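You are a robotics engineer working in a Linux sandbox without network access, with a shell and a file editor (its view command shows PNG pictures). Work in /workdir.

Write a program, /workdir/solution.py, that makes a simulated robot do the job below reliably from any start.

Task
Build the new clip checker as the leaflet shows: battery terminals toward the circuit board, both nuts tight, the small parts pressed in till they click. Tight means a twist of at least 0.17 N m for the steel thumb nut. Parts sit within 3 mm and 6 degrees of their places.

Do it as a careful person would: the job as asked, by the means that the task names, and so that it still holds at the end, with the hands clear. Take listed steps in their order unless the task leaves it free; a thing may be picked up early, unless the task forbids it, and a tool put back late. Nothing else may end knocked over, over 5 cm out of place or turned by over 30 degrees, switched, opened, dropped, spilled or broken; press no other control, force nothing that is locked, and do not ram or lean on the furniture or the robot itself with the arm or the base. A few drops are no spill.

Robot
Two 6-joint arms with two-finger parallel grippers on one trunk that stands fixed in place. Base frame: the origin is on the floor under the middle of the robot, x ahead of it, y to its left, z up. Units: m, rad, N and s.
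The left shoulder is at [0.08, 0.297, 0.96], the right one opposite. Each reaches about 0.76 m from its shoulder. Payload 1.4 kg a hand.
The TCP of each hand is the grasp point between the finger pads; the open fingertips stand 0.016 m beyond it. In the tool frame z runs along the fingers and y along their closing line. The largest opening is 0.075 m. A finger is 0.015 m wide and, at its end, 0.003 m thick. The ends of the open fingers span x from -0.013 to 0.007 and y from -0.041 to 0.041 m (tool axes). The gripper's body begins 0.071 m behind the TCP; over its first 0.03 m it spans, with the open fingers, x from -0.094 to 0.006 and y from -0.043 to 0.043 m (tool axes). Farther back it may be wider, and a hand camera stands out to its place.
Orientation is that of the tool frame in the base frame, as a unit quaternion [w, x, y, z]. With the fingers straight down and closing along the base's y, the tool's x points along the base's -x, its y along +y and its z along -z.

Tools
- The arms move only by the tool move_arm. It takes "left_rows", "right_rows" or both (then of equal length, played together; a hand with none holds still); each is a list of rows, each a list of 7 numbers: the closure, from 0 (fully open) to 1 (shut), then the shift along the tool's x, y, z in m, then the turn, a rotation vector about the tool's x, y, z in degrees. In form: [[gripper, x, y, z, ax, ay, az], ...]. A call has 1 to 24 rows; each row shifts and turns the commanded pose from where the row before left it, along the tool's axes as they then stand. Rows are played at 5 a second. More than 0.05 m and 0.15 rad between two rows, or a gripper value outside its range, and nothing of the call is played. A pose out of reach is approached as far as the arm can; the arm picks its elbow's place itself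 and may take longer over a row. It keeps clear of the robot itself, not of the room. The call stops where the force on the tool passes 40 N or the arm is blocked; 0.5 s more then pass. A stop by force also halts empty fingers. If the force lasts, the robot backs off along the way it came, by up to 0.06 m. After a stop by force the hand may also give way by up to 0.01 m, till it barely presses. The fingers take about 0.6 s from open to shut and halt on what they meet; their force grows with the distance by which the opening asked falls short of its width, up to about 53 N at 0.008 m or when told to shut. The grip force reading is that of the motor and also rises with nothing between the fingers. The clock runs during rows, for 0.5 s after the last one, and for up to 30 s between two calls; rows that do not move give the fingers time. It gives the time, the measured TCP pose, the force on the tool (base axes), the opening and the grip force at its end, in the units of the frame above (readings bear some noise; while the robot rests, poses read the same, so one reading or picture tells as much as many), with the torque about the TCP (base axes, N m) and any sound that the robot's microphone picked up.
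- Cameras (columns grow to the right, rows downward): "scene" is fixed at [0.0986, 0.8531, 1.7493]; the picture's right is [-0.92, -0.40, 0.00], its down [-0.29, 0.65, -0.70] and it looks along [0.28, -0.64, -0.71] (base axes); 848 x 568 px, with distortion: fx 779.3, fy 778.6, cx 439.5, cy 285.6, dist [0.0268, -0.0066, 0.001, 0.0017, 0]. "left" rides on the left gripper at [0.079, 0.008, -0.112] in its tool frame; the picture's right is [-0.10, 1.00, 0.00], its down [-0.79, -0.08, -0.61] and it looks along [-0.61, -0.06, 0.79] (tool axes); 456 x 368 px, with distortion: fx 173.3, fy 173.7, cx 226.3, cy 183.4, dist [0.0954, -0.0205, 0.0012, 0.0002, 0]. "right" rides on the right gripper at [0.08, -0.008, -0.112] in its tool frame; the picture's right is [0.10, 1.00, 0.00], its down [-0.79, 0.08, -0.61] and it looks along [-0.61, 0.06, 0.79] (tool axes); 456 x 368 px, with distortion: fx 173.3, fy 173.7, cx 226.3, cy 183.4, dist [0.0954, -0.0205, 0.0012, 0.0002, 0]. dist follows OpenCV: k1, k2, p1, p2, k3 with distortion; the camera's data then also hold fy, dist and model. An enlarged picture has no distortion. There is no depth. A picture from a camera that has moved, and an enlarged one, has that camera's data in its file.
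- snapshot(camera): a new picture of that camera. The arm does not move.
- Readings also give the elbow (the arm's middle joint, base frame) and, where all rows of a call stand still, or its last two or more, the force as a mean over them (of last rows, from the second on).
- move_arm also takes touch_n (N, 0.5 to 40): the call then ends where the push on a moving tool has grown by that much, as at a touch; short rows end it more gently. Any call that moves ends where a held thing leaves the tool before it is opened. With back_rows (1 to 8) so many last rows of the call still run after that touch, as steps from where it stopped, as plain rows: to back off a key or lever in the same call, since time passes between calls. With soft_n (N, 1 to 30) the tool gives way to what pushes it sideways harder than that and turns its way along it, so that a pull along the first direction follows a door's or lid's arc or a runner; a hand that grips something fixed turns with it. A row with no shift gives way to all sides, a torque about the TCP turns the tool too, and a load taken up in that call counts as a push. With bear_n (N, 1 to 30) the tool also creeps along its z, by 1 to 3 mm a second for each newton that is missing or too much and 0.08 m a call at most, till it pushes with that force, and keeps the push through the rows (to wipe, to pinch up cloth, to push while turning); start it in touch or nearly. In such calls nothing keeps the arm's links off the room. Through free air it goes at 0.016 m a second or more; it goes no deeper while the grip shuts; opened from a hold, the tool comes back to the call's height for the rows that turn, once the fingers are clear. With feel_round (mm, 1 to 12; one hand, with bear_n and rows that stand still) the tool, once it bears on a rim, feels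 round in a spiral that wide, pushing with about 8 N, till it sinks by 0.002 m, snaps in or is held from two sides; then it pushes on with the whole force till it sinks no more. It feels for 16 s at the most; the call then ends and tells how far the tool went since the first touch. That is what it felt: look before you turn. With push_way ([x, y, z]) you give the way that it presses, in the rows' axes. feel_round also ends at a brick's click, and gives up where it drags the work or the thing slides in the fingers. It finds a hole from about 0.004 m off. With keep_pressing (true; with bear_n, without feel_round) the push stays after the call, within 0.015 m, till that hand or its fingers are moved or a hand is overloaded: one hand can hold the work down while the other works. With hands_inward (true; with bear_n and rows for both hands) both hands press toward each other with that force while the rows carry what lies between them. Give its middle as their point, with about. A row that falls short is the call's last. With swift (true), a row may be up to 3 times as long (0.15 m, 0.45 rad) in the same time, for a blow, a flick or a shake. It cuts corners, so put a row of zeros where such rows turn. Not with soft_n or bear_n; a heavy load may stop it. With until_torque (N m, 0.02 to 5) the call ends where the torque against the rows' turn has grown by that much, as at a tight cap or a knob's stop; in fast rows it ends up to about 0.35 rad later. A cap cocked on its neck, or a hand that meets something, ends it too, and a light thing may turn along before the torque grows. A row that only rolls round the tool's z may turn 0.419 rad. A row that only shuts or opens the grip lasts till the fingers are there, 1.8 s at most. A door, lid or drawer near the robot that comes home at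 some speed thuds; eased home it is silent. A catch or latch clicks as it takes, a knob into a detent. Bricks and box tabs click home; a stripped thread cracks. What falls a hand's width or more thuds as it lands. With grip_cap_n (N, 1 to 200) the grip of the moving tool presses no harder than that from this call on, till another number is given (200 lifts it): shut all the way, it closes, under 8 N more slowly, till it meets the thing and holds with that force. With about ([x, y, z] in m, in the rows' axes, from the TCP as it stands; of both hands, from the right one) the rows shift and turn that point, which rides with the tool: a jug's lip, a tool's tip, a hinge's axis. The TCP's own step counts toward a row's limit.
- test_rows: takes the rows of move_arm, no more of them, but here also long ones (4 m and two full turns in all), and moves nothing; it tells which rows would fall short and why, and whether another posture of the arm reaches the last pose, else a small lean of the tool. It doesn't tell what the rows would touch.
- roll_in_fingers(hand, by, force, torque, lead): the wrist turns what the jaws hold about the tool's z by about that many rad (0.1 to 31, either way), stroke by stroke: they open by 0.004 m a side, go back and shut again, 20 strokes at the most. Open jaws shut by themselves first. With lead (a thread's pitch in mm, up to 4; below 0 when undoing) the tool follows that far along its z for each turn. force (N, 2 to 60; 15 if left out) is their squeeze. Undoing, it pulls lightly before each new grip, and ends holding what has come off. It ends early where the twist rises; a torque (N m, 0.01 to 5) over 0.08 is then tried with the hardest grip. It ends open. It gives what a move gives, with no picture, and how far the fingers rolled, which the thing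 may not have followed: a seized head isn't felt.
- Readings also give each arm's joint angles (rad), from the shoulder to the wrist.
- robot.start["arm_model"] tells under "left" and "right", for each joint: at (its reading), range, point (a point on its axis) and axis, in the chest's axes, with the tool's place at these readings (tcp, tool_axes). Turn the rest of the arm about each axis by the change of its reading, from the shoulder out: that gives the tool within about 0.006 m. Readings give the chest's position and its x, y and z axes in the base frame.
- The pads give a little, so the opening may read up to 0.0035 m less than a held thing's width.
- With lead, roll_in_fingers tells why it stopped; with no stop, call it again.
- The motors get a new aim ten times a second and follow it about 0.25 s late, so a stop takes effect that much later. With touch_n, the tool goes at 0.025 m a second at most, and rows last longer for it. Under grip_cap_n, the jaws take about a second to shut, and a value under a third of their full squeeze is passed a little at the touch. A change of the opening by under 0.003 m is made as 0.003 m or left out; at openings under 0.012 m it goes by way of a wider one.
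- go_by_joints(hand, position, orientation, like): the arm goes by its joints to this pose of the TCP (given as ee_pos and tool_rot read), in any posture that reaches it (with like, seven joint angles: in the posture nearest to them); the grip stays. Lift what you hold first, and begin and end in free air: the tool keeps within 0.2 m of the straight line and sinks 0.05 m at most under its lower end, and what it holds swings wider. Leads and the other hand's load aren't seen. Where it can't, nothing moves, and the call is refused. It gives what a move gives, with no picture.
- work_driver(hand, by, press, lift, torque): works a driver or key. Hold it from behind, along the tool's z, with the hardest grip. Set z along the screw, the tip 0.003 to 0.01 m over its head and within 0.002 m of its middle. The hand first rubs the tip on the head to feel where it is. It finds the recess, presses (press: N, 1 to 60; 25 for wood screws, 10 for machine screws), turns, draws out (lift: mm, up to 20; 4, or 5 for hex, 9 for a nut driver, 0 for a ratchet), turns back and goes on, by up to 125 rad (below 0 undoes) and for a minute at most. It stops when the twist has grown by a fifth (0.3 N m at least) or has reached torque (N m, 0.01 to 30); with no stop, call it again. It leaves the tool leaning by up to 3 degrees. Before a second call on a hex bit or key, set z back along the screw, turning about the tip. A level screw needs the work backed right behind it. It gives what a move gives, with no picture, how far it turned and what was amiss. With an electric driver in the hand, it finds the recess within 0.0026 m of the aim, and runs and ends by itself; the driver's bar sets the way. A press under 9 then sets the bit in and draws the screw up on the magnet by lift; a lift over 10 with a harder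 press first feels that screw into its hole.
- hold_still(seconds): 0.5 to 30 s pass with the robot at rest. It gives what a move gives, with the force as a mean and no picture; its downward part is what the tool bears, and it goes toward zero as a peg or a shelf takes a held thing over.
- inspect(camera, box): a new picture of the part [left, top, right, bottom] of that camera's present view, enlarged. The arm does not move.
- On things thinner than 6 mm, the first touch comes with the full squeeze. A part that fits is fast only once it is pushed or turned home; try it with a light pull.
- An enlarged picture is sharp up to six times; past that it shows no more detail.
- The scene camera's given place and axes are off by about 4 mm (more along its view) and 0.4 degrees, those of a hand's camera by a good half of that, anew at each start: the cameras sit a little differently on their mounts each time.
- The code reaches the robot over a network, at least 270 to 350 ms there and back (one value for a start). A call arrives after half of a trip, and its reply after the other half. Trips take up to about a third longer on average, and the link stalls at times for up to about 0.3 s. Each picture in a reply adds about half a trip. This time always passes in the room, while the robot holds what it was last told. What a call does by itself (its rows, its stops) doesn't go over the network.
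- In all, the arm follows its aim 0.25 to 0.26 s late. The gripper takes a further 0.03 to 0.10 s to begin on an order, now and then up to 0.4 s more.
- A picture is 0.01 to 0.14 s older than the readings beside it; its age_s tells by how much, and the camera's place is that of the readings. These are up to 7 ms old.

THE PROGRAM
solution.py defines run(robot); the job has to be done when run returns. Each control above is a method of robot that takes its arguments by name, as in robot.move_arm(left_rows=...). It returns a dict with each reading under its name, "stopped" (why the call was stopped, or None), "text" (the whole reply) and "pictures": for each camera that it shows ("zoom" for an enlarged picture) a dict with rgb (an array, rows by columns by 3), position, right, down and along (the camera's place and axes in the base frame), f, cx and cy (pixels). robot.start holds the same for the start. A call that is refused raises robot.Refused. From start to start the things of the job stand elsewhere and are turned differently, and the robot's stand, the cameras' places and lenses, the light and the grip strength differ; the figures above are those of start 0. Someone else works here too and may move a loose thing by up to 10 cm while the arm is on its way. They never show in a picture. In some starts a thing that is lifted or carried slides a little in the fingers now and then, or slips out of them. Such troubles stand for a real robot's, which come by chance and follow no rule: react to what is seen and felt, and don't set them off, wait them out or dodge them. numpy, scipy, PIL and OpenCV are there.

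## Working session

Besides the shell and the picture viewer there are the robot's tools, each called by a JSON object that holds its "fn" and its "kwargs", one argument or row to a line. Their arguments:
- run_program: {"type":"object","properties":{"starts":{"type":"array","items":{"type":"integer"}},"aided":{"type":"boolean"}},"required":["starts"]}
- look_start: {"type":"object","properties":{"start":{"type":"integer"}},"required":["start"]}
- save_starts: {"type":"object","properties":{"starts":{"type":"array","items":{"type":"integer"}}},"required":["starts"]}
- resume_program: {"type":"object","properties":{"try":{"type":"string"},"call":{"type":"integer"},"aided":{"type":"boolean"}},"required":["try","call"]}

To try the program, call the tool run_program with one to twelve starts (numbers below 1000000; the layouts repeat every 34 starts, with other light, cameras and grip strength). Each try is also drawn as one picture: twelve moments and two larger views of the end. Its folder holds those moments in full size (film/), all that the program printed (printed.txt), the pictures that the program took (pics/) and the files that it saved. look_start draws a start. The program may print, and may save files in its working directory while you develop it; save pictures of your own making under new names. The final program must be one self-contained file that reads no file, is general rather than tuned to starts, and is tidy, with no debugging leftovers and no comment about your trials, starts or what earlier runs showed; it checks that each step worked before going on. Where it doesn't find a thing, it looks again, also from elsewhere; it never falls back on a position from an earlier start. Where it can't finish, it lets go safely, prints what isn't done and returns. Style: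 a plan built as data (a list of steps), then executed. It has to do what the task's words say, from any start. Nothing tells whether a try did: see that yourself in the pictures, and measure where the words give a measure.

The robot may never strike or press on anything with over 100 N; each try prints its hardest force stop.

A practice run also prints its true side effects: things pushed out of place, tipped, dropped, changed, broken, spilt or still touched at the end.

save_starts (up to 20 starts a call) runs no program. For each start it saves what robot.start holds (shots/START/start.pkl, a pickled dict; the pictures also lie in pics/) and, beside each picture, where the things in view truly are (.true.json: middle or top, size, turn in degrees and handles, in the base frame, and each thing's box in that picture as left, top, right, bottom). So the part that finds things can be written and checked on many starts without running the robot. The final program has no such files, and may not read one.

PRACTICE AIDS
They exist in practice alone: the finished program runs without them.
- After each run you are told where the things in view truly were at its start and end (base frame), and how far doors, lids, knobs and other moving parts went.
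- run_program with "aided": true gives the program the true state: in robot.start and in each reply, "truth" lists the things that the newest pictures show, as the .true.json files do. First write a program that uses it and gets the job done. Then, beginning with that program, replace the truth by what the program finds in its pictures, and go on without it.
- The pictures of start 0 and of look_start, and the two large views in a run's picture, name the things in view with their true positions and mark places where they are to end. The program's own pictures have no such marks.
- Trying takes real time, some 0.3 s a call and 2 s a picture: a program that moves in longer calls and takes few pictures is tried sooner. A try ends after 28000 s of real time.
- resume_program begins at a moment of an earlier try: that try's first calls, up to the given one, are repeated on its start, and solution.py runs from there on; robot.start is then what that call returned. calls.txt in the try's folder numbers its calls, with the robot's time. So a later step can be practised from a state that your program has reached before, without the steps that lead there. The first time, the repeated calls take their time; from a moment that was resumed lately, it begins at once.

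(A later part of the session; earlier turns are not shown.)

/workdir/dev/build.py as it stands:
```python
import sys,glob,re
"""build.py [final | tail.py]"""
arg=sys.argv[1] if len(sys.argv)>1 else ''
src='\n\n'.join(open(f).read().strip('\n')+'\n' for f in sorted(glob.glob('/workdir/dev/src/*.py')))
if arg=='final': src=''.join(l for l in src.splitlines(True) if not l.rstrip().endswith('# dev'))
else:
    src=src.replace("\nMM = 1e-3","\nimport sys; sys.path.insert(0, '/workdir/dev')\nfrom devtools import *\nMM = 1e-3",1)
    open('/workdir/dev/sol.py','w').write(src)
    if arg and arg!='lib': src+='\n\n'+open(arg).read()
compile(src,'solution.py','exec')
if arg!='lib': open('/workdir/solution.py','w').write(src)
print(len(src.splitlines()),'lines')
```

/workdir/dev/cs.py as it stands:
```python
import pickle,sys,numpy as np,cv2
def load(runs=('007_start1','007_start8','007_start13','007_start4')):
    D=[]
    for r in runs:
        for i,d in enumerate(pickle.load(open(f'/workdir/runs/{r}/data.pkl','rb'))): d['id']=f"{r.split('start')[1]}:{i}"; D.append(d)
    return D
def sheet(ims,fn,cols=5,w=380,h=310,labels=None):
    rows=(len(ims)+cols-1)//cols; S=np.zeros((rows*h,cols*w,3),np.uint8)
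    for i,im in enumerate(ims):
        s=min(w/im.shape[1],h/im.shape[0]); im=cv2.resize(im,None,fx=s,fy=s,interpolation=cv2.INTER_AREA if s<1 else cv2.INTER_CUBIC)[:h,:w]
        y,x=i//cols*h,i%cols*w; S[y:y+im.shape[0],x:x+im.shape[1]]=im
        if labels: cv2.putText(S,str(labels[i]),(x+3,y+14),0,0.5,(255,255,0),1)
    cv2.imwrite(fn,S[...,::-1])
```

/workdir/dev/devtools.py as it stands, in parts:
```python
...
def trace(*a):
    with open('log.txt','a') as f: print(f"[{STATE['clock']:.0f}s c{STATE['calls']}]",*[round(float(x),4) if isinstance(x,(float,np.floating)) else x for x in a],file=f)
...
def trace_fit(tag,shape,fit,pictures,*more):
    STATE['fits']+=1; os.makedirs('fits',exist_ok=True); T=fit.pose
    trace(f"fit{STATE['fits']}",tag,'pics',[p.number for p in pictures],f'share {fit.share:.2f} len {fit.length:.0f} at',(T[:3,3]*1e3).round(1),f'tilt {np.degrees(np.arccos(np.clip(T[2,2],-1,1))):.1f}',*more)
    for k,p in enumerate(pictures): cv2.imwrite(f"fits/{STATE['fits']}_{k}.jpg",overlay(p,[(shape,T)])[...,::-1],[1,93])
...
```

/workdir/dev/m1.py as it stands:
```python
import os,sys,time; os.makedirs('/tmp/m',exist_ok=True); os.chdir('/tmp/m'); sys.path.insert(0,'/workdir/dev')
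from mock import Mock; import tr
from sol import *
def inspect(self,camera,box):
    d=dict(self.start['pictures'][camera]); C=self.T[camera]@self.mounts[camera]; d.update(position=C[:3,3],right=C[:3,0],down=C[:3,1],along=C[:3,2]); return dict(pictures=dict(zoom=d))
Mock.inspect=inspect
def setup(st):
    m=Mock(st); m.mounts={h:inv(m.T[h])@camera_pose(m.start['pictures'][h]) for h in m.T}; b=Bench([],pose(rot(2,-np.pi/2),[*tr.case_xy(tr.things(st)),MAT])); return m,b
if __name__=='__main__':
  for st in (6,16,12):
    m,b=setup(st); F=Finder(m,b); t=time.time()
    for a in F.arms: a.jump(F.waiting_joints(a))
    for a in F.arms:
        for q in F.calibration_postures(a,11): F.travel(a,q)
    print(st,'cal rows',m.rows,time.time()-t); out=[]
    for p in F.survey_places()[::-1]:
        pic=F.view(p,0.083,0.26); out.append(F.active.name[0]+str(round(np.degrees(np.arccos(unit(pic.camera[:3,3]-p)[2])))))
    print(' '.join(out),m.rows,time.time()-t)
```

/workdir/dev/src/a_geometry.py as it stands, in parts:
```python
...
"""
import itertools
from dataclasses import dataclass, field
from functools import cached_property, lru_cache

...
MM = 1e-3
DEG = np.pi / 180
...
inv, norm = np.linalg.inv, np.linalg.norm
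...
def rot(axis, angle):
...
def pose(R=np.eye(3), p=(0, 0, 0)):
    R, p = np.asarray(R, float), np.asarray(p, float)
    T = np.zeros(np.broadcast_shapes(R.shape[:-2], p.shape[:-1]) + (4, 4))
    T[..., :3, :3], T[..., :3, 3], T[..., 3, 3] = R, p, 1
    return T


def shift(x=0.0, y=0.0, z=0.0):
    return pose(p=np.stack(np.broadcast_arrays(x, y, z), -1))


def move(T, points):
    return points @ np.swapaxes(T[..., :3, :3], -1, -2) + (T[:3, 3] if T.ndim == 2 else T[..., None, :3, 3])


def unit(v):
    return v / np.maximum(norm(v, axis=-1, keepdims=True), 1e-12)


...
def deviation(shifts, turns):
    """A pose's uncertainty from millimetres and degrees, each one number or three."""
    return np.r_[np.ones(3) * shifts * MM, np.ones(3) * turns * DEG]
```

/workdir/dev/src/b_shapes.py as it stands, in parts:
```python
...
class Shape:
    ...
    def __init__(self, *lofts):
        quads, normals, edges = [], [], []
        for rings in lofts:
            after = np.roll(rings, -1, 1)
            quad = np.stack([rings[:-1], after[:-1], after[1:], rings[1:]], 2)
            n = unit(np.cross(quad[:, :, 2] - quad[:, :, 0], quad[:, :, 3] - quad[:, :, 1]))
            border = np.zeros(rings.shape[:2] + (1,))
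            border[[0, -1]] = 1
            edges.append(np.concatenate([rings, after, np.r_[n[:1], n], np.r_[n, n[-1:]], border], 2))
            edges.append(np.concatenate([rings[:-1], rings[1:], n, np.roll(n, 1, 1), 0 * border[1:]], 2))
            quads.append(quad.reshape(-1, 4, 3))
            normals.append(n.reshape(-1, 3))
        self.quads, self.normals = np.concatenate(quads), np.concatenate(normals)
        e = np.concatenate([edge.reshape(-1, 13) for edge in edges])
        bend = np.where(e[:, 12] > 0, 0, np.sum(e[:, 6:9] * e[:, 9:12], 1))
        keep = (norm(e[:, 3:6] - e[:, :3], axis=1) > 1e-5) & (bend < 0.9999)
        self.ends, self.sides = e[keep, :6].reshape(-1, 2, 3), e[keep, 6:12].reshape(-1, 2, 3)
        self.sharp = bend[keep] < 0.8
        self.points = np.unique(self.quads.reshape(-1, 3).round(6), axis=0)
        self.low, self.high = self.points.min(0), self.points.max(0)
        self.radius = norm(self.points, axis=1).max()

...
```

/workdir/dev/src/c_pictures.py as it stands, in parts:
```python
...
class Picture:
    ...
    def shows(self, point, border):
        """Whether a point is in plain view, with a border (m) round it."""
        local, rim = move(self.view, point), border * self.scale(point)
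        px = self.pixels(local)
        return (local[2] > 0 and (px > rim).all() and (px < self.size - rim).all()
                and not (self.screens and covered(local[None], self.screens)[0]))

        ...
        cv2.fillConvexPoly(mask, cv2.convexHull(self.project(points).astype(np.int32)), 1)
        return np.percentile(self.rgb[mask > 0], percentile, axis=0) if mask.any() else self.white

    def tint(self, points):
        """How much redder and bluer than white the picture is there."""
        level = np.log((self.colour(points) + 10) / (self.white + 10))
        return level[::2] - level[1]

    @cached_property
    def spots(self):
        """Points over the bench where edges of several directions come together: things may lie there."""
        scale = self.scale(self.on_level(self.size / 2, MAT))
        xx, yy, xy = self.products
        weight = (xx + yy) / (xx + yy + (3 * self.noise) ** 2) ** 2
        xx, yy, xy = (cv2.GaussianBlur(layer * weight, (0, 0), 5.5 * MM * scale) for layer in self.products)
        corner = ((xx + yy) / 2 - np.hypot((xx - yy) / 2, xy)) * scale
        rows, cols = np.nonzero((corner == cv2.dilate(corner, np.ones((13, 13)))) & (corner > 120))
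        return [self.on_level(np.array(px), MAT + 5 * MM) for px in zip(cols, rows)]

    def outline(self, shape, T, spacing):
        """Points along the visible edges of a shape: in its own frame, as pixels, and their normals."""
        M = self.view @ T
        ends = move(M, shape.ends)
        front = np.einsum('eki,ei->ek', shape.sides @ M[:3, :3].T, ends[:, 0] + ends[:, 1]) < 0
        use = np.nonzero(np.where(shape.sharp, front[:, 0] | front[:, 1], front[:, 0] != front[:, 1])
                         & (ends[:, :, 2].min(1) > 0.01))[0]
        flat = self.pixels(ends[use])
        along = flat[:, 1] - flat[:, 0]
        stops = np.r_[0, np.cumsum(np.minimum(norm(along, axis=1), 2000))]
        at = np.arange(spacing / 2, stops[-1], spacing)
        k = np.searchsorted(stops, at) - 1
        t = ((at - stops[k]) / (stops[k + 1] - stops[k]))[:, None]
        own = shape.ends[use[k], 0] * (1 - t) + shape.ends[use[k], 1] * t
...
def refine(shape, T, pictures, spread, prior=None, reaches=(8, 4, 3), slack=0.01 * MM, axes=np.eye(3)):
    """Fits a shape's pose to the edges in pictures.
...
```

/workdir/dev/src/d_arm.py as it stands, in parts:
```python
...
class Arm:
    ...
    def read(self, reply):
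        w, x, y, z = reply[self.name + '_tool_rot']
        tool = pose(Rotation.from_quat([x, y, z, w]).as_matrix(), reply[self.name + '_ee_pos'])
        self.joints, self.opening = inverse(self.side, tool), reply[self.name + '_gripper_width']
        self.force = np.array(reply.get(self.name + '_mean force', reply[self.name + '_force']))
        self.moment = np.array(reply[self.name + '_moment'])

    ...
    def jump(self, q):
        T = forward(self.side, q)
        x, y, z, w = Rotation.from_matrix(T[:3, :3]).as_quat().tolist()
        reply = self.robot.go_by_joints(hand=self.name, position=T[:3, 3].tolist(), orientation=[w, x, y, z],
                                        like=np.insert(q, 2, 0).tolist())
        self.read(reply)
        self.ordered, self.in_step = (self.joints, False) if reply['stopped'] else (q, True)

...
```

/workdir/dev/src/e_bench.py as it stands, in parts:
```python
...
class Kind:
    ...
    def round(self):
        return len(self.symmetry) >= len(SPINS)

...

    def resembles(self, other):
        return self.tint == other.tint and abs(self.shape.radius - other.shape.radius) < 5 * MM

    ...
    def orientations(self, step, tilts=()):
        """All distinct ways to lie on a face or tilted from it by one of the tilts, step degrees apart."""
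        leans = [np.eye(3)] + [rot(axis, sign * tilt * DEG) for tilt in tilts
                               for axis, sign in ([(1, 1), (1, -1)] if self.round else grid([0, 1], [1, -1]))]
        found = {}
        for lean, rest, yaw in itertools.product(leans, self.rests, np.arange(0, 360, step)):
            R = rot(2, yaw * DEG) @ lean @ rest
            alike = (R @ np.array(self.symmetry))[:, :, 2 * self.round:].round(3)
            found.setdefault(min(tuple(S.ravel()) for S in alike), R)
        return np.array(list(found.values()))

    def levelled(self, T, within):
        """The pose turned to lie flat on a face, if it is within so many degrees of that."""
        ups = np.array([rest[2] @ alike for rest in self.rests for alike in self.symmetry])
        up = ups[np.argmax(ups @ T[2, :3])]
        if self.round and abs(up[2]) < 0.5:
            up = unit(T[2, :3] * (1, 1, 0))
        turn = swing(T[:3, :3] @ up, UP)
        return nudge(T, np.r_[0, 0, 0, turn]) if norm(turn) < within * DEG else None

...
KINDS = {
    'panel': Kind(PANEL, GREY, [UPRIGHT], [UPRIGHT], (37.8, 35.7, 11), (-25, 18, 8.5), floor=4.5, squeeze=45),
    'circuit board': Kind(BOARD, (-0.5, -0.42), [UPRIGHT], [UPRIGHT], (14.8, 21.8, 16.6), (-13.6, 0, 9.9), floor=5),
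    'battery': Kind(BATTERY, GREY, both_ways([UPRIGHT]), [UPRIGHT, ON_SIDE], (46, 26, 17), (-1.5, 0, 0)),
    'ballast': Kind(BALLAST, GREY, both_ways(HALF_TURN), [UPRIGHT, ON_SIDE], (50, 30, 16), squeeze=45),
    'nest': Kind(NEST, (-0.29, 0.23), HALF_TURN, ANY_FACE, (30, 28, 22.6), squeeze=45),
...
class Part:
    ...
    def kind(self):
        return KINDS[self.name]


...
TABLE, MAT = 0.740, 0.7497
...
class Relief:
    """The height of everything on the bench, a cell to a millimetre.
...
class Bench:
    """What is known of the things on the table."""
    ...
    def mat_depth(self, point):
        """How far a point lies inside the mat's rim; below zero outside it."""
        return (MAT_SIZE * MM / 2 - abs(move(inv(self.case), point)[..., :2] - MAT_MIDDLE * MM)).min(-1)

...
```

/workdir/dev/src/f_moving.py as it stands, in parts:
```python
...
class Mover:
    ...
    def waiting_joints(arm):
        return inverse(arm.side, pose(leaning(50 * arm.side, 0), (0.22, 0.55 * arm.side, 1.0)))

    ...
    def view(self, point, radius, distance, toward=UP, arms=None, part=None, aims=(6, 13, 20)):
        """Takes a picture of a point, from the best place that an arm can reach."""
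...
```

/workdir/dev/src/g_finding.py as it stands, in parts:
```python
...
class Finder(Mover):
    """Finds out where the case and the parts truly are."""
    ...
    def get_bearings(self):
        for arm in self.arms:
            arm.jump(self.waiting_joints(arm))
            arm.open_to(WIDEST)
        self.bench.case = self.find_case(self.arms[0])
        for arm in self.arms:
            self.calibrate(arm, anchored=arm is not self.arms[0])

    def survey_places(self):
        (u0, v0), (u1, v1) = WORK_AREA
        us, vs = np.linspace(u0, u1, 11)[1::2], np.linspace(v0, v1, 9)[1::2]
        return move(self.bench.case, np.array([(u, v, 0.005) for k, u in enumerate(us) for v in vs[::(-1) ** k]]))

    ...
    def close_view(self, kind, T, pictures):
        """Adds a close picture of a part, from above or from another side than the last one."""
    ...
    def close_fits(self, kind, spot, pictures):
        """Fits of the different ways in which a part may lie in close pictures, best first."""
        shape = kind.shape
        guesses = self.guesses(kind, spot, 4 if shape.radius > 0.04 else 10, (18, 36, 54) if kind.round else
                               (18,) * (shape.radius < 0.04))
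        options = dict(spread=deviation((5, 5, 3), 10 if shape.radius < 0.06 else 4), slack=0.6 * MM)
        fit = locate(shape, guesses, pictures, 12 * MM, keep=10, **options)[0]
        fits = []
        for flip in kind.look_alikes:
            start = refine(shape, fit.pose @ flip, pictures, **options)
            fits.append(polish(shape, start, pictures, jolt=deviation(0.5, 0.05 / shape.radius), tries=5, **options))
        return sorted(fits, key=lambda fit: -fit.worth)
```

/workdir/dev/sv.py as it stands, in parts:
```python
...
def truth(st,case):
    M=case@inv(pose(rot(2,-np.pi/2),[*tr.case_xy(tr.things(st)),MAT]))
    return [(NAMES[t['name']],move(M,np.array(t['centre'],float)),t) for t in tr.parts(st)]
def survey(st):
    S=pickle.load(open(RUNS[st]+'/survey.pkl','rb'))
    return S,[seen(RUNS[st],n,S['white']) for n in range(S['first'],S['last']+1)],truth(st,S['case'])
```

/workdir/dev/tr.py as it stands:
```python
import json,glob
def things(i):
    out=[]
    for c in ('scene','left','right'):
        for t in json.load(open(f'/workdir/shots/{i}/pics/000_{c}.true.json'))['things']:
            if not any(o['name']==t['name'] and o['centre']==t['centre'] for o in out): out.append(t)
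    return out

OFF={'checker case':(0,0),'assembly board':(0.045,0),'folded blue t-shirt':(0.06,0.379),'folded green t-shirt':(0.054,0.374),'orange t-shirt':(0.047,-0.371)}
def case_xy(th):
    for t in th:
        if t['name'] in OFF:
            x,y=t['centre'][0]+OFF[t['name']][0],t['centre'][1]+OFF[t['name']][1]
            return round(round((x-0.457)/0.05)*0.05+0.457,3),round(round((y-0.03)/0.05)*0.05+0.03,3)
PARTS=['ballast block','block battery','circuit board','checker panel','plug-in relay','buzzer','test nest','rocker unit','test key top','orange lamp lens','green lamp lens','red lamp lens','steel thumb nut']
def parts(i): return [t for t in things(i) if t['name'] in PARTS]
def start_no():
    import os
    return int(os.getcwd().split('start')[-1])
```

```bash
cd /workdir/dev; python3 - <<'E'
p='src/e_bench.py'; s=open(p).read()
s=s.replace('''    def resembles(self, other):''','''    @cached_property
    def look_alikes(self):
        """The turns about the part's middle that change how it lies, but hardly its outline."""
        size, middle = self.shape.high - self.shape.low, shift(*(self.shape.high + self.shape.low) / 2)
        turns = Rotation.create_group('O').as_matrix().round()
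        turns = sorted((R for R in turns if abs(abs(R) @ size - size).max() < 3.5 * MM), key=lambda R: -np.trace(R))
        return middle @ pose(self.distinct(turns)) @ inv(middle)

    def distinct(self, turns):
        """Those of the turns that the part's symmetry does not make the same as an earlier one."""
        found = {}
        for R in turns:
            alike = (R @ np.array(self.symmetry))[:, :, 2 * self.round:].round(3)
            found.setdefault(min(tuple(S.ravel()) for S in alike), R)
        return np.array(list(found.values()))

    def resembles(self, other):''')
a=s.index("        found = {}\n        for lean, rest, yaw"); b=s.index("    def levelled")
s=s[:a]+'''        return self.distinct(rot(2, yaw * DEG) @ lean @ rest
                             for lean, rest, yaw in itertools.product(leans, self.rests, np.arange(0, 360, step)))

'''+s[b:]
open(p,'w').write(s)
p='src/g_finding.py'; s=open(p).read()
s=s.replace("        for flip in kind.look_alikes:","        for flip in kind.look_alikes[:1 if shape.radius > 0.04 else None]:")
s+='''
    def set_down(self, kind, fit, pictures):
        """The pose of a fit, made to lie flat on the mat or table if it nearly does."""
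        astride = abs(self.bench.mat_depth(fit.pose[:3, 3])) < kind.shape.radius + 3 * MM
        flat = kind.levelled(fit.pose, (2.5 if astride else 6) * min(1, 0.03 / kind.shape.radius))
        if flat is None:
            return fit.pose
        lowest = move(flat, kind.shape.points)[:, 2].min()
        level = min(MAT, TABLE, key=lambda level: abs(level - lowest)) if astride else self.bench.level(flat[:3, 3])
        flat = shift(z=level - lowest) @ flat
        return refine(kind.shape, flat, pictures, deviation((3, 3, 0.3), (0.01, 0.01, 4)), slack=0.6 * MM).pose

    def examine(self, parts, name, T):
        """Looks closely at a lead. Gives the one of the parts that lies there, with its pose set, or None."""
        pictures = []
        for _ in range(2):
            self.close_view(KINDS[name], T, pictures)
        rivals = {part.name: part for part in parts if part.kind.resembles(KINDS[name])}
        fits = {part: self.close_fits(part.kind, T[:3, 3], pictures) for part in rivals.values()}
        part = max(fits, key=lambda part: fits[part][0].share * fits[part][0].worth ** 0.5 * (fits[part][0].worth > 0))
        ways = fits[part]
        while len(ways) > 1 and ways[1].share > 0.93 * ways[0].share and len(pictures) < 4:
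            self.close_view(part.kind, ways[0].pose, pictures)
            ways = self.close_fits(part.kind, ways[0].pose[:3, 3], pictures)
        trace_fit(part.name, part.kind.shape, ways[0], pictures, 'lead', name, 'ways', np.array([w.share for w in ways[1:4]]), 'rivals', {p.name: round(float(f[0].share), 2) for p, f in fits.items() if p is not part})  # dev
        if ways[0].share > 0.36:
            part.pose = self.set_down(part.kind, ways[0], pictures)
            return part

    def search(self, parts, places):
        """Looks over these places for the parts. Gives those that are still missing."""
        missing, duds, tiles = list(parts), [], []
        for part in parts:
            part.pose = None
        for place in places:
            with suppress(Trouble):
                tiles.append(self.view(place, 0.083, 0.26))
        for _ in range(3):
            leads = self.leads(missing, tiles, duds)
            for name, T in sorted(leads, key=lambda lead: -lead[1][1, 3] * self.active.side):
                duds.append((KINDS[name].shape, T))
                if any(part.kind.resembles(KINDS[name]) for part in missing):
                    found = self.examine(missing, name, T)
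                    missing = [part for part in missing if part is not found]
        return missing
'''
s=s.replace("fits[part][0].share * fits[part][0].worth ** 0.5 * (fits[part][0].worth > 0)","fits[part][0].share * fits[part][0].worth")
open(p,'w').write(s)
p='src/a_geometry.py'; s=open(p).read()
s=s.replace("import itertools\n","import itertools\nfrom contextlib import suppress\n")
open(p,'w').write(s)
E
cat > x_survey.py <<'E'
def run(robot):
    import traceback
    bench=Bench([Part(n) for n in list(KINDS)+['nut']]); F=Finder(robot,bench)
    try:
        F.get_bearings(); n=STATE['pics']; trace('cpu',time.process_time())
        missing=F.search(bench.parts,F.survey_places()[::-1])
        trace('done cpu',time.process_time(),'missing',[p.name for p in missing])
        pickle.dump(dict(case=bench.case,first=n+1,last=n+20,white={a.name:a.white for a in F.arms},arms={a.name:(a.faults,a.eye) for a in F.arms},parts=[(p.name,p.pose) for p in bench.parts]),open('survey.pkl','wb'))
    except Exception: trace(traceback.format_exc()); print('failed')
E
python3 build.py x_survey.py; python3 - <<'E'
import sys; sys.path.insert(0,'/workdir/dev')
from sv import *
for k,v in KINDS.items(): print(k,len(v.look_alikes),end='; ')
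print([t for t in tr.parts(6) if 'nut' in t['name']][0]); print([t for t in tr.parts(13) if 'relay' in t['name']][0])
from m1 import setup
S,P,Tr=survey(6); m,b=setup(6); b.case=S['case']; b.parts=[Part(n) for n in list(KINDS)+['nut']]; F=Finder(m,b)
for a in F.arms: a.jump(F.waiting_joints(a))
F.active=F.arms[0]
for n,x,_ in Tr:
    pics=[]
    for i in range(3): F.close_view(KINDS[n],shift(*x),pics)
    d=unit(np.array([p.camera[:3,3] for p in pics])-x); print(n,F.active.name,np.degrees(np.arccos(d[:,2])).round(),np.degrees(np.arccos(d[0]@d[1])).round(),[round(norm(p.camera[:3,3]-x),2) for p in pics])
t=time.time(); p=[p for p in P if p.shows(Tr[4][1],0.01)][:2]; f=F.close_fits(KINDS['relay'],Tr[4][1],p); print([round(w.share,2) for w in f],F.set_down(KINDS['relay'],f[0],p),time.time()-t)
E
```

```text
1191 lines
panel 4; circuit board 4; battery 2; ballast 1; nest 4; nut 2; rocker 4; relay 6; key top 3; buzzer 6; red lens 2; green lens 2; orange lens 2; {'name': 'steel thumb nut', 'centre': [0.394, 0.342, 0.751], 'size': [0.025, 0.025, 0.014], 'yaw': 7.0, 'tilt': 63, 'foot_top_z': [0.733, 0.769], 'box': [369, 230, 385, 242]}
{'name': 'plug-in relay', 'centre': [0.534, -0.013, 0.747], 'size': [0.015, 0.019, 0.018], 'yaw': -6.0, 'tilt': 90, 'foot_top_z': [0.74, 0.755], 'box': [618, 373, 642, 395]}
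ballast left [14. 32. 28.] 31.0 [np.float64(0.22), np.float64(0.18), np.float64(0.22)]
battery right [ 2. 33. 30.] 35.0 [np.float64(0.18), np.float64(0.18), np.float64(0.18)]
circuit board right [23. 23. 23.] 21.0 [np.float64(0.23), np.float64(0.23), np.float64(0.23)]
panel left [ 2. 40. 33.] 42.0 [np.float64(0.21), np.float64(0.21), np.float64(0.21)]
relay right [ 2. 35. 30.] 37.0 [np.float64(0.18), np.float64(0.18), np.float64(0.18)]
buzzer right [ 2. 35. 35.] 37.0 [np.float64(0.17), np.float64(0.17), np.float64(0.17)]
nest right [ 2. 30. 30.] 32.0 [np.float64(0.18), np.float64(0.18), np.float64(0.18)]
rocker right [ 2. 30. 30.] 32.0 [np.float64(0.18), np.float64(0.18), np.float64(0.18)]
key top right [ 2. 33. 35.] 35.0 [np.float64(0.17), np.float64(0.17), np.float64(0.17)]
orange lens right [ 2. 33. 33.] 35.0 [np.float64(0.17), np.float64(0.17), np.float64(0.17)]
green lens left [ 2. 35. 32.] 36.0 [np.float64(0.17), np.float64(0.17), np.float64(0.17)]
red lens left [ 2. 28. 30.] 30.0 [np.float64(0.17), np.float64(0.17), np.float64(0.17)]
nut left [ 2. 35. 29.] 36.0 [np.float64(0.18), np.float64(0.18), np.float64(0.18)]
nut left [ 2. 33. 33.] 35.0 [np.float64(0.18), np.float64(0.18), np.float64(0.18)]Traceback (most recent call last):
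  File "<stdin>", line 13, in <module>
  File "/workdir/dev/sol.py", line 1128, in close_fits
    (18,) * (shape.radius < 0.04))
    ~~~~~~^~~~~~~~~~~~~~~~~~~~~~~
TypeError: can't multiply sequence by non-int of type 'numpy.bool'
```

```bash
cd /workdir/dev; sed -i 's/self.radius = norm(self.points, axis=1).max()/self.radius = float(norm(self.points, axis=1).max())/' src/b_shapes.py; python3 build.py x_survey.py; python3 - <<'E'
import sys; sys.path.insert(0,'/workdir/dev')
from sv import *
from m1 import setup
S,P,Tr=survey(6); m,b=setup(6); b.case=S['case']; b.parts=[Part(n) for n in list(KINDS)+['nut']]; F=Finder(m,b)
for n,x,_ in Tr:
  t=time.time(); p=[p for p in P if p.shows(x,0.01)][:2]; f=F.close_fits(KINDS[n],x,p); print(n,np.array([w.share for w in f]),F.set_down(KINDS[n],f[0],p)[2],round(time.time()-t,1))
E
```

```text
1191 lines
ballast [0.62] [0.21 0.17 0.96 0.75] 0.2
battery [0.66 0.63] [-0.   -0.    1.    0.76] 0.4
circuit board [0.64] [0.04 0.14 0.99 0.74] 0.6
panel [0.63] [-0.   -0.    1.    0.75] 0.9
relay [0.82 0.55 0.63 0.63 0.58 0.57] [-0.    0.    1.    0.76] 0.4
buzzer [0.69 0.5  0.42 0.39 0.36 0.34] [-0.13  0.03  0.99  0.75] 0.4
nest [0.58 0.44 0.4  0.34] [0.   0.   1.   0.76] 0.5
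rocker [0.57 0.49 0.48 0.42] [0.   0.   1.   0.76] 0.5
key top [0.59 0.41 0.38] [ 0.   -0.    1.    0.76] 0.3
orange lens [0.66 0.6 ] [-0.98  0.22  0.    0.75] 0.2
green lens [0.61 0.56] [-1.    0.01  0.    0.76] 0.2
red lens [0.65 0.55] [-0.99 -0.05  0.11  0.75] 0.2
nut [0.61 0.37] [-0.89 -0.01  0.46  0.75] 0.5
nut [0.66 0.47] [-0.   -0.    1.    0.76] 0.3
```

{"fn": "run_program", "kwargs": {
  "starts": [4,6,8,16,17,19]
}}

```text
start 4: the program ran to its end; ended at 469 s after 253 calls; force stops 0; side effects: none; picture: runs/016_start4/film.png
truly, at the start (base frame, m): ballast block middle [0.536, -0.11, 0.748], turned 94.0 degrees; block battery middle [0.363, -0.13, 0.758], turned -98.0 degrees; circuit board middle [0.447, -0.058, 0.759], turned -90.0 degrees; checker panel middle [0.442, 0.24, 0.757], turned -174.0 degrees; plug-in relay middle [0.193, 0.181, 0.749], turned 176.0 degrees; buzzer middle [0.221, -0.142, 0.758], turned -76.0 degrees; test nest middle [0.237, 0.344, 0.757], turned 105.0 degrees; rocker unit middle [0.54, 0.082, 0.751], turned 16.0 degrees; test key top middle [0.301, -0.136, 0.758], turned -93.0 degrees; orange lamp lens middle [0.225, 0.115, 0.757], turned 144.0 degrees; green lamp lens middle [0.197, 0.24, 0.749], turned 19.0 degrees; red lamp lens middle [0.577, 0.058, 0.747], turned -140.0 degrees; steel thumb nut middle [0.285, 0.15, 0.757], turned 65.0 degrees; steel thumb nut middle [0.265, -0.042, 0.757], turned -42.0 degrees; assembly board middle [0.362, 0.08, 0.751], turned -90.0 degrees; checker case middle [0.407, 0.08, 0.777], turned -90.0 degrees
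truly, at the end (base frame, m): ballast block middle [0.536, -0.11, 0.748], turned 94.0 degrees; block battery middle [0.363, -0.13, 0.758], turned -98.0 degrees; circuit board middle [0.447, -0.058, 0.759], turned -90.0 degrees; checker panel middle [0.442, 0.24, 0.757], turned -174.0 degrees; plug-in relay middle [0.193, 0.181, 0.749], turned 176.0 degrees; test nest middle [0.237, 0.344, 0.757], turned 105.0 degrees; rocker unit middle [0.54, 0.082, 0.751], turned 16.0 degrees; test key top middle [0.301, -0.136, 0.758], turned -93.0 degrees; orange lamp lens middle [0.225, 0.115, 0.757], turned 144.0 degrees; green lamp lens middle [0.197, 0.24, 0.749], turned 19.0 degrees; red lamp lens middle [0.577, 0.058, 0.747], turned -140.0 degrees; steel thumb nut middle [0.285, 0.15, 0.757], turned 65.0 degrees; steel thumb nut middle [0.265, -0.042, 0.757], turned -42.0 degrees; assembly board middle [0.362, 0.08, 0.751], turned -90.0 degrees; checker case middle [0.407, 0.08, 0.777], turned -90.0 degrees; orange t-shirt middle [0.361, 0.451, 0.77], its own corners (two of the hem, then the upper outer ends) [[0.307, 0.433, 0.741], [0.319, 0.496, 0.741], [0.348, 0.547, 0.741], [0.407, 0.429, 0.745]], the middle of its top edge [0.35, 0.504, 0.771], 21% lying open
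truly, parts that move: sample box lid flap turns from 90 (shut) to 0 (open) degrees: 0 at the start, 0 to 0 on the way, 0 at the end
failed

start 6: the program ran to its end; ended at 809 s after 514 calls; force stops 0; side effects: none; picture: runs/016_start6/film.png
truly, at the start (base frame, m): ballast block middle [0.669, 0.106, 0.756], turned 137.0 degrees; block battery middle [0.463, -0.118, 0.758], turned -62.0 degrees; circuit board middle [0.683, -0.007, 0.757], turned 109.0 degrees; checker panel middle [0.587, 0.278, 0.757], turned 163.0 degrees; plug-in relay middle [0.597, -0.153, 0.759], turned -167.0 degrees; buzzer middle [0.342, -0.172, 0.748], turned -12.0 degrees; test nest middle [0.463, 0.037, 0.761], turned -151.0 degrees; rocker unit middle [0.548, -0.138, 0.759], turned -95.0 degrees; test key top middle [0.378, 0.06, 0.758], turned -18.0 degrees; orange lamp lens middle [0.34, 0.051, 0.747], turned 139.0 degrees; green lamp lens middle [0.379, 0.295, 0.757], turned 158.0 degrees; red lamp lens middle [0.382, -0.029, 0.757], turned 75.0 degrees; steel thumb nut middle [0.394, 0.342, 0.751], turned 7.0 degrees; steel thumb nut middle [0.455, 0.085, 0.757], turned 19.0 degrees; folded blue t-shirt middle [0.497, -0.299, 0.77], turned -89.0 degrees; folded green t-shirt middle [0.503, -0.293, 0.75], turned -91.0 degrees
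truly, at the end (base frame, m): ballast block middle [0.669, 0.106, 0.756], turned 137.0 degrees; block battery middle [0.463, -0.118, 0.758], turned -62.0 degrees; circuit board middle [0.683, -0.007, 0.757], turned 109.0 degrees; checker panel middle [0.587, 0.278, 0.757], turned 163.0 degrees; plug-in relay middle [0.597, -0.153, 0.759], turned -167.0 degrees; buzzer middle [0.342, -0.172, 0.748], turned -12.0 degrees; test nest middle [0.463, 0.037, 0.761], turned -151.0 degrees; rocker unit middle [0.548, -0.138, 0.759], turned -95.0 degrees; test key top middle [0.378, 0.06, 0.758], turned -18.0 degrees; orange lamp lens middle [0.34, 0.051, 0.747], turned 139.0 degrees; green lamp lens middle [0.379, 0.295, 0.757], turned 158.0 degrees; red lamp lens middle [0.382, -0.029, 0.757], turned 75.0 degrees; steel thumb nut middle [0.394, 0.342, 0.751], turned 7.0 degrees; steel thumb nut middle [0.455, 0.085, 0.757], turned 19.0 degrees; orange t-shirt middle [0.51, 0.451, 0.77], its own corners (two of the hem, then the upper outer ends) [[0.457, 0.433, 0.741], [0.469, 0.496, 0.741], [0.498, 0.548, 0.741], [0.556, 0.43, 0.745]], the middle of its top edge [0.5, 0.504, 0.771], 21% lying open; assembly board middle [0.512, 0.08, 0.751], turned -90.0 degrees
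truly, parts that move: sample box right lid wing turns from 90 (shut) to 0 (open) degrees: 0 at the start, 0 to 0 on the way, 0 at the end

start 8: the program ran to its end; ended at 797 s after 503 calls; force stops 0; side effects: none; picture: runs/016_start8/film.png
truly, at the start (base frame, m): ballast block middle [0.245, 0.074, 0.754], turned -4.0 degrees; block battery middle [0.303, 0.143, 0.758], turned 65.0 degrees; circuit board middle [0.497, -0.008, 0.759], turned -90.0 degrees; checker panel middle [0.45, 0.336, 0.757], turned 0.0 degrees; plug-in relay middle [0.356, 0.001, 0.759], turned 149.0 degrees; buzzer middle [0.589, -0.124, 0.748], turned -95.0 degrees; test nest middle [0.544, 0.113, 0.761], turned 92.0 degrees; rocker unit middle [0.349, 0.145, 0.759], turned -90.0 degrees; test key top middle [0.247, 0.027, 0.748], turned -76.0 degrees; orange lamp lens middle [0.285, -0.047, 0.757], turned 92.0 degrees; green lamp lens middle [0.586, 0.054, 0.747], turned -51.0 degrees; red lamp lens middle [0.243, -0.061, 0.747], turned -105.0 degrees; steel thumb nut middle [0.265, 0.245, 0.757], turned -105.0 degrees; steel thumb nut middle [0.29, 0.417, 0.747], turned 24.0 degrees; orange t-shirt middle [0.41, 0.501, 0.77], its own corners (two of the hem, then the upper outer ends) [[0.357, 0.483, 0.741], [0.369, 0.546, 0.741], [0.398, 0.598, 0.741], [0.456, 0.48, 0.745]], the middle of its top edge [0.4, 0.554, 0.771], 21% lying open; assembly board middle [0.412, 0.13, 0.751], turned -90.0 degrees
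truly, at the end (base frame, m): ballast block middle [0.245, 0.074, 0.754], turned -4.0 degrees; block battery middle [0.303, 0.143, 0.758], turned 65.0 degrees; circuit board middle [0.497, -0.008, 0.759], turned -90.0 degrees; checker panel middle [0.45, 0.336, 0.757], turned 0.0 degrees; plug-in relay middle [0.356, 0.001, 0.759], turned 149.0 degrees; buzzer middle [0.589, -0.124, 0.748], turned -95.0 degrees; test nest middle [0.544, 0.113, 0.761], turned 92.0 degrees; rocker unit middle [0.349, 0.145, 0.759], turned -90.0 degrees; test key top middle [0.247, 0.027, 0.748], turned -76.0 degrees; green lamp lens middle [0.586, 0.054, 0.747], turned -51.0 degrees; steel thumb nut middle [0.265, 0.245, 0.757], turned -105.0 degrees; steel thumb nut middle [0.29, 0.417, 0.747], turned 24.0 degrees; folded green t-shirt middle [0.403, -0.243, 0.75], turned -91.0 degrees; folded blue t-shirt middle [0.397, -0.249, 0.77], turned -89.0 degrees; orange t-shirt middle [0.41, 0.501, 0.77], its own corners (two of the hem, then the upper outer ends) [[0.357, 0.483, 0.741], [0.369, 0.546, 0.741], [0.398, 0.598, 0.741], [0.456, 0.48, 0.745]], the middle of its top edge [0.4, 0.554, 0.771], 21% lying open; leaflet middle [0.754, 0.12, 0.873], turned -98.0 degrees
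truly, parts that move: sample box lid flap turns from 90 (shut) to 0 (open) degrees: 0 at the start, 0 to 0 on the way, 0 at the end

start 16: the program ran to its end; ended at 777 s after 466 calls; force stops 0; side effects: none; picture: runs/016_start16/film.png
truly, at the start (base frame, m): ballast block middle [0.506, -0.053, 0.758], turned -91.0 degrees; block battery middle [0.363, -0.173, 0.758], turned 164.0 degrees; circuit board middle [0.506, -0.188, 0.759], turned -138.0 degrees; checker panel middle [0.422, 0.163, 0.757], turned 0.0 degrees; plug-in relay middle [0.517, -0.294, 0.749], turned -3.0 degrees; buzzer middle [0.223, -0.139, 0.758], turned 11.0 degrees; test nest middle [0.275, -0.098, 0.761], turned -179.0 degrees; rocker unit middle [0.2, -0.236, 0.754], turned -38.0 degrees; test key top middle [0.373, 0.251, 0.748], turned 14.0 degrees; orange lamp lens middle [0.214, 0.008, 0.757], turned 169.0 degrees; green lamp lens middle [0.219, -0.065, 0.757], turned -123.0 degrees; red lamp lens middle [0.32, -0.052, 0.757], turned -168.0 degrees; steel thumb nut middle [0.291, 0.224, 0.757], turned 41.0 degrees; steel thumb nut middle [0.524, 0.056, 0.75], turned -105.0 degrees; folded blue t-shirt middle [0.347, -0.399, 0.77], turned -89.0 degrees; folded green t-shirt middle [0.353, -0.393, 0.75], turned -91.0 degrees
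truly, at the end (base frame, m): ballast block middle [0.506, -0.053, 0.758], turned -91.0 degrees; block battery middle [0.363, -0.173, 0.758], turned 164.0 degrees; circuit board middle [0.506, -0.188, 0.759], turned -138.0 degrees; checker panel middle [0.422, 0.163, 0.757], turned 0.0 degrees; plug-in relay middle [0.517, -0.294, 0.749], turned -3.0 degrees; buzzer middle [0.223, -0.139, 0.758], turned 11.0 degrees; test nest middle [0.275, -0.098, 0.761], turned -179.0 degrees; rocker unit middle [0.2, -0.236, 0.754], turned -38.0 degrees; test key top middle [0.373, 0.251, 0.748], turned 14.0 degrees; orange lamp lens middle [0.214, 0.008, 0.757], turned 169.0 degrees; green lamp lens middle [0.219, -0.065, 0.757], turned -123.0 degrees; red lamp lens middle [0.32, -0.052, 0.757], turned -168.0 degrees; steel thumb nut middle [0.291, 0.224, 0.757], turned 41.0 degrees; steel thumb nut middle [0.524, 0.056, 0.75], turned -105.0 degrees; folded green t-shirt middle [0.353, -0.393, 0.75], turned -91.0 degrees; folded blue t-shirt middle [0.347, -0.399, 0.77], turned -89.0 degrees
truly, parts that move: sample box right lid wing turns from 90 (shut) to 0 (open) degrees: 0 at the start, 0 to 0 on the way, 0 at the end; sample box lid flap turns from 90 (shut) to 0 (open) degrees: 0 at the start, 0 to 0 on the way, 0 at the end

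start 17: the program ran to its end; ended at 726 s after 358 calls; force stops 0; side effects: none; picture: runs/016_start17/film.png
truly, at the start (base frame, m): ballast block middle [0.306, -0.05, 0.757], turned 71.0 degrees; block battery middle [0.484, -0.163, 0.758], turned 179.0 degrees; circuit board middle [0.547, -0.108, 0.759], turned -90.0 degrees; checker panel middle [0.519, 0.228, 0.757], turned 174.0 degrees; plug-in relay middle [0.286, 0.003, 0.747], turned -168.0 degrees; buzzer middle [0.365, -0.083, 0.758], turned 63.0 degrees; test nest middle [0.318, 0.291, 0.758], turned -66.0 degrees; rocker unit middle [0.456, -0.097, 0.759], turned 163.0 degrees; test key top middle [0.364, 0.309, 0.749], turned -170.0 degrees; orange lamp lens middle [0.53, -0.182, 0.757], turned 32.0 degrees; green lamp lens middle [0.414, 0.22, 0.757], turned -80.0 degrees; red lamp lens middle [0.344, -0.161, 0.757], turned 45.0 degrees; steel thumb nut middle [0.417, 0.023, 0.757], turned 150.0 degrees; steel thumb nut middle [0.421, -0.03, 0.757], turned 171.0 degrees; folded blue t-shirt middle [0.447, -0.349, 0.77], turned -89.0 degrees; orange t-shirt middle [0.461, 0.401, 0.77], its own corners (two of the hem, then the upper outer ends) [[0.407, 0.383, 0.741], [0.419, 0.446, 0.741], [0.448, 0.497, 0.741], [0.507, 0.379, 0.745]], the middle of its top edge [0.45, 0.454, 0.771], 21% lying open
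truly, at the end (base frame, m): ballast block middle [0.306, -0.05, 0.757], turned 71.0 degrees; block battery middle [0.484, -0.163, 0.758], turned 179.0 degrees; circuit board middle [0.547, -0.108, 0.759], turned -90.0 degrees; checker panel middle [0.519, 0.228, 0.757], turned 174.0 degrees; plug-in relay middle [0.286, 0.003, 0.747], turned -168.0 degrees; buzzer middle [0.365, -0.083, 0.758], turned 63.0 degrees; test nest middle [0.318, 0.291, 0.758], turned -66.0 degrees; rocker unit middle [0.456, -0.097, 0.759], turned 163.0 degrees; test key top middle [0.364, 0.309, 0.749], turned -170.0 degrees; orange lamp lens middle [0.53, -0.182, 0.757], turned 32.0 degrees; green lamp lens middle [0.414, 0.22, 0.757], turned -80.0 degrees; red lamp lens middle [0.344, -0.161, 0.757], turned 45.0 degrees; steel thumb nut middle [0.417, 0.023, 0.757], turned 150.0 degrees; steel thumb nut middle [0.421, -0.03, 0.757], turned 171.0 degrees; folded green t-shirt middle [0.453, -0.344, 0.75], turned -91.0 degrees; folded blue t-shirt middle [0.447, -0.349, 0.77], turned -89.0 degrees
truly, parts that move: sample box right lid wing turns from 90 (shut) to 0 (open) degrees: 0 at the start, 0 to 0 on the way, 0 at the end; sample box lid flap turns from 90 (shut) to 0 (open) degrees: 0 at the start, 0 to 0 on the way, 0 at the end

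start 19: the program ran to its end; ended at 873 s after 557 calls; force stops 0; side effects: none; picture: runs/016_start19/film.png
truly, at the start (base frame, m): ballast block middle [0.623, -0.013, 0.755], turned 38.0 degrees; block battery middle [0.635, -0.165, 0.753], turned 41.0 degrees; circuit board middle [0.438, -0.161, 0.759], turned -100.0 degrees; checker panel middle [0.539, 0.212, 0.757], turned 168.0 degrees; plug-in relay middle [0.402, 0.049, 0.759], turned 74.0 degrees; buzzer middle [0.317, -0.125, 0.758], turned 6.0 degrees; test nest middle [0.359, 0.044, 0.761], turned -113.0 degrees; rocker unit middle [0.288, 0.112, 0.747], turned 39.0 degrees; test key top middle [0.541, -0.091, 0.758], turned 9.0 degrees; orange lamp lens middle [0.315, 0.02, 0.757], turned -24.0 degrees; green lamp lens middle [0.627, -0.11, 0.747], turned -168.0 degrees; red lamp lens middle [0.364, -0.149, 0.757], turned 146.0 degrees; steel thumb nut middle [0.296, 0.201, 0.749], turned 136.0 degrees; steel thumb nut middle [0.398, 0.158, 0.757], turned -76.0 degrees; folded blue t-shirt middle [0.447, -0.349, 0.77], turned -89.0 degrees; folded green t-shirt middle [0.453, -0.344, 0.75], turned -91.0 degrees
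truly, at the end (base frame, m): ballast block middle [0.623, -0.013, 0.755], turned 38.0 degrees; block battery middle [0.635, -0.165, 0.753], turned 41.0 degrees; circuit board middle [0.438, -0.161, 0.759], turned -100.0 degrees; checker panel middle [0.539, 0.212, 0.757], turned 168.0 degrees; plug-in relay middle [0.402, 0.049, 0.759], turned 74.0 degrees; buzzer middle [0.317, -0.125, 0.758], turned 6.0 degrees; test nest middle [0.359, 0.044, 0.761], turned -113.0 degrees; rocker unit middle [0.288, 0.112, 0.747], turned 39.0 degrees; test key top middle [0.541, -0.091, 0.758], turned 9.0 degrees; orange lamp lens middle [0.315, 0.02, 0.757], turned -24.0 degrees; green lamp lens middle [0.627, -0.11, 0.747], turned -168.0 degrees; red lamp lens middle [0.364, -0.149, 0.757], turned 146.0 degrees; steel thumb nut middle [0.296, 0.201, 0.749], turned 136.0 degrees; steel thumb nut middle [0.398, 0.158, 0.757], turned -76.0 degrees; checker case middle [0.507, 0.03, 0.777], turned -90.0 degrees; assembly board middle [0.462, 0.03, 0.751], turned -90.0 degrees
truly, parts that move: sample box lid flap turns from 90 (shut) to 0 (open) degrees: 0 at the start, 0 to 0 on the way, 0 at the end; sample box lid turns from 90 (shut) to 0 (open) degrees: 0 at the start, 0 to 0 on the way, 0 at the end
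```

```bash
cd /workdir/runs; grep -c "still moving" 016_*/log.txt; grep "still moving" 016_start19/log.txt | sed -n '1,4p;60,66p'; grep -A14 Traceback 016_start4/log.txt | tail -8 | cut -c1-200; grep -h calibrated 016_*/log.txt | sed -E 's/ faults.*case/ case/' | cut -c1-200; grep -h "cpu" 016_*/log.txt
```

```text
016_start16/log.txt:164
016_start17/log.txt:97
016_start19/log.txt:224
016_start4/log.txt:77
016_start6/log.txt:192
016_start8/log.txt:182
[17s c3]   still moving [-0.94 -1.32 -0.73]
[17s c3]   still moving [-0.94 -1.32 -0.63]
[17s c3]   still moving [-0.84 -1.27 -0.6 ]
[17s c3]   still moving [-0.84 -1.17 -0.6 ]
[205s c33]   still moving [-2.76 -0.85 -1.  ]
[218s c35]   still moving [-1.93 -2.04 -0.51]
[218s c35]   still moving [-1.63 -2.34 -0.31]
[218s c35]   still moving [-1.63 -2.34 -0.31]
[218s c35]   still moving [-1.73 -2.34 -0.31]
[230s c37]   still moving [-2.26 -1.85 -0.91]
[230s c37]   still moving [-2.16 -1.85 -0.91]
    ~~~~~~~~~~~~~~~^^^^^^^^^^^^^^^^^^^^^^^^^^
  File "solution.py", line 1122, in close_view
    pictures.append(self.view(point, radius + 16 * MM, 0.17 + 0.4 * radius, toward, arms))
                    ~~~~~~~~~^^^^^^^^^^^^^^^^^^^^^^^^^^^^^^^^^^^^^^^^^^^^^^^^^^^^^^^^^^^^
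  File "solution.py", line 956, in view
    raise Trouble('no arm can look there')
<run_path>.Trouble: no arm can look there

[134s c26] calibrated left 11 rms [0.42 0.47 0.34 2.76 2.34 1.3 ] case [420.04 -26.3  749.7 ] worst [0.87 0.36 0.67 0.68 0.45 0.54 0.75 0.54 0.29 0.54 0.65]
[257s c54] calibrated right 11 rms [0.48 0.37 0.7  3.02 2.73 2.54] case [420.04 -26.3  749.7 ] worst [0.99 0.13 0.66 0.83 1.48 0.17 0.82 0.69 0.64 0.63 1.11]
[119s c29] calibrated left 11 rms [1.02 0.88 0.81 2.3  3.33 2.26] case [495.11  31.38 749.7 ] worst [0.57 3.28 0.65 0.6  0.95 0.48 0.58 1.72 0.72 0.84 0.89]
[222s c56] calibrated right 10 rms [0.72 0.45 0.64 1.65 3.93 2.07] case [495.11  31.38 749.7 ] worst [1.08 0.81 0.5  0.66 0.71 1.58 1.   0.65 0.65 0.45]
[151s c26] calibrated left 11 rms [0.58 0.49 0.52 2.76 2.91 2.43] case [527.66  33.92 749.7 ] worst [1.33 0.28 0.12 0.39 0.74 1.05 0.21 0.78 0.67 0.62 0.69]
[301s c50] calibrated right 11 rms [0.41 0.36 0.71 2.52 5.48 2.07] case [527.66  33.92 749.7 ] worst [1.26 0.32 1.27 0.44 0.88 0.51 0.39 0.38 0.6  0.42 0.76]
[113s c25] calibrated left 11 rms [0.24 0.27 0.42 2.46 3.33 2.15] case [408.59  86.55 749.7 ] worst [0.16 0.25 0.26 0.57 0.36 0.66 0.23 0.96 0.14 0.28 0.77]
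[241s c52] calibrated right 11 rms [0.5  0.48 0.7  2.26 2.48 2.24] case [408.59  86.55 749.7 ] worst [1.03 0.27 1.04 0.13 0.76 0.44 0.59 1.32 0.65 1.34 0.69]
[125s c28] calibrated left 11 rms [0.42 0.35 0.43 2.49 2.2  1.09] case [566.68  76.26 749.7 ] worst [0.5  1.17 0.66 0.53 0.4  0.26 0.61 0.66 0.41 0.42 0.2 ]
[255s c53] calibrated right 11 rms [0.44 0.52 0.78 2.43 2.97 1.76] case [566.68  76.26 749.7 ] worst [0.95 0.75 0.49 0.76 1.33 0.68 0.88 1.26 0.14 0.54 1.05]
[134s c29] calibrated left 11 rms [0.53 0.34 0.4  2.08 3.06 2.22] case [461.93 128.58 749.7 ] worst [0.23 0.5  0.84 0.47 0.87 0.43 0.43 0.68 0.4  0.78 1.02]
[247s c54] calibrated right 11 rms [0.23 0.27 0.46 2.59 2.11 1.52] case [461.93 128.58 749.7 ] worst [0.32 0.34 0.64 0.4  0.56 0.19 0.54 0.67 0.37 0.46 0.68]
[257s c54] cpu 25.2158
[770s c175] done cpu 87.9282 missing []
[222s c56] cpu 25.4818
[725s c184] done cpu 83.9789 missing []
[301s c50] cpu 24.9333
[865s c161] done cpu 80.6028 missing []
[241s c52] cpu 24.8874
[255s c53] cpu 24.2684
[802s c174] done cpu 81.1114 missing []
[247s c54] cpu 24.4859
[790s c181] done cpu 84.9307 missing ['red lens']
```

```bash
cd /workdir/dev; cat > t29.py <<'E'
from sv import *
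import re
for run in sorted(glob.glob(f'/workdir/runs/{sys.argv[1]}_start*')):
    st=int(run.split('start')[1])
    if not os.path.exists(run+'/survey.pkl'): continue
    S=pickle.load(open(run+'/survey.pkl','rb')); Tr=truth(st,S['case']); log=open(run+'/log.txt').read(); out=[]
    for name,T in S['parts']:
        if T is None: out.append(name+' LOST'); continue
        kind=KINDS[name]; c=move(T,(kind.shape.low+kind.shape.high)/2); n,x,t=min([a for a in Tr if a[0]==name],key=lambda a:norm(a[1]-c))
        tilt=np.degrees(np.arccos(np.clip(T[2,2],-1,1))); tt=t.get('tilt',0)
        if name in('key top','battery','ballast'): tilt=min(tilt,180-tilt); tt=min(tt,180-tt)
        m=[l for l in log.split('\n') if re.search(rf'fit\d+ {name} pics',l)]; l=min(m,key=lambda l:norm(np.array(re.search(r' at \[(.*?)\]',l)[1].split(),float)-T[:3,3]*1e3))
        sh=float(re.search(r'share (\S+)',l)[1]); np_=re.search(r'pics \[(.*?)\]',l)[1].count(',')+1; ways=re.search(r'ways \[(.*?)\]',l)[1].split()
        d=(c-x)*1e3
        out.append(f"{name[:3]}{'L' if 'lens' in name else ''} {sh:.2f}/{ways[0] if ways else '-'}{'*'*(np_-2)} d{norm(d[:2]):.0f} z{d[2]:.0f}"+(f' T{tilt:.0f}/{tt}' if abs(tilt-tt)>2.5 else ''))
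    print(st,' | '.join(out))
E
python3 t29.py 016
```

```text
16 pan 0.61/- d1 z-1 | cir 0.64/- d2 z-2 | bat 0.68/0.63* d4 z-1 | bal 0.61/- d0 z-2 | nes 0.66/0.48 d3 z-2 | nut 0.72/0.43 d1 z1 | roc 0.59/0.51 d5 z-2 | rel 0.58/0.57** d6 z0 | key 0.67/0.25 d1 z-0 | buz 0.75/0.48 d3 z-0 | redL 0.63/0.44 d2 z0 | greL 0.70/0.52 d3 z-0 | oraL 0.66/0.49 d1 z0 | nut 0.67/0.43 d2 z0
17 pan 0.59/- d4 z-4 | cir 0.52/- d1 z-3 | bat 0.43/0.41** d3 z-1 | bal 0.71/- d3 z-3 | nes 0.76/0.58 d6 z-3 | nut 0.67/0.43 d3 z0 | roc 0.42/0.38 d3 z-0 T8/0 | rel 0.73/0.54 d4 z0 | key 0.48/0.28 d5 z0 | buz 0.77/0.55 d4 z-1 | redL 0.55/0.35* d4 z-0 | greL 0.47/0.35 d5 z-1 | oraL 0.63/0.4 d2 z-0 | nut 0.69/0.46 d3 z1
19 pan 0.59/- d2 z-1 | cir 0.57/- d3 z-3 | bat 0.59/0.53 d2 z-5 | bal 0.48/- d3 z-3 | nes 0.65/0.44 d1 z-2 | nut 0.66/0.43 d2 z-0 | roc 0.55/0.45 d4 z0 | rel 0.81/0.49 d1 z-1 | key 0.67/0.26 d2 z-1 | buz 0.74/0.39 d5 z-1 | redL 0.59/0.45 d2 z-1 | greL 0.57/0.5 d3 z-0 | oraL 0.53/0.44 d3 z-0 | nut 0.70/0.43 d2 z1
6 pan 0.55/- d3 z-2 | cir 0.66/- d1 z-2 | bat 0.53/0.44 d4 z-2 | bal 0.71/- d1 z-2 | nes 0.65/0.51 d2 z-1 | nut 0.64/0.26 d3 z1 | roc 0.63/0.52 d2 z-1 | rel 0.83/0.5 d4 z-3 | key 0.46/0.23 d4 z0 | buz 0.77/0.48 d3 z-0 | redL 0.51/0.25 d3 z0 | greL 0.63/0.4 d2 z-0 | oraL 0.60/0.38 d2 z-0 | nut 0.72/0.49 d2 z-0
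8 pan 0.59/- d3 z-2 | cir 0.60/- d1 z0 | bat 0.60/0.52* d2 z-2 | bal 0.58/- d4 z-4 | nes 0.61/0.4 d2 z-1 | nut 0.74/0.49 d2 z-0 | roc 0.47/0.39 d1 z-1 T6/0 | rel 0.62/0.41* d1 z-1 | key 0.72/0.27 d1 z1 | buz 0.68/0.63 d2 z-1 | red lens LOST | greL 0.44/0.32 d1 z-0 | oraL 0.61/0.37 d1 z0 | nut 0.61/0.59** d3 z1
```

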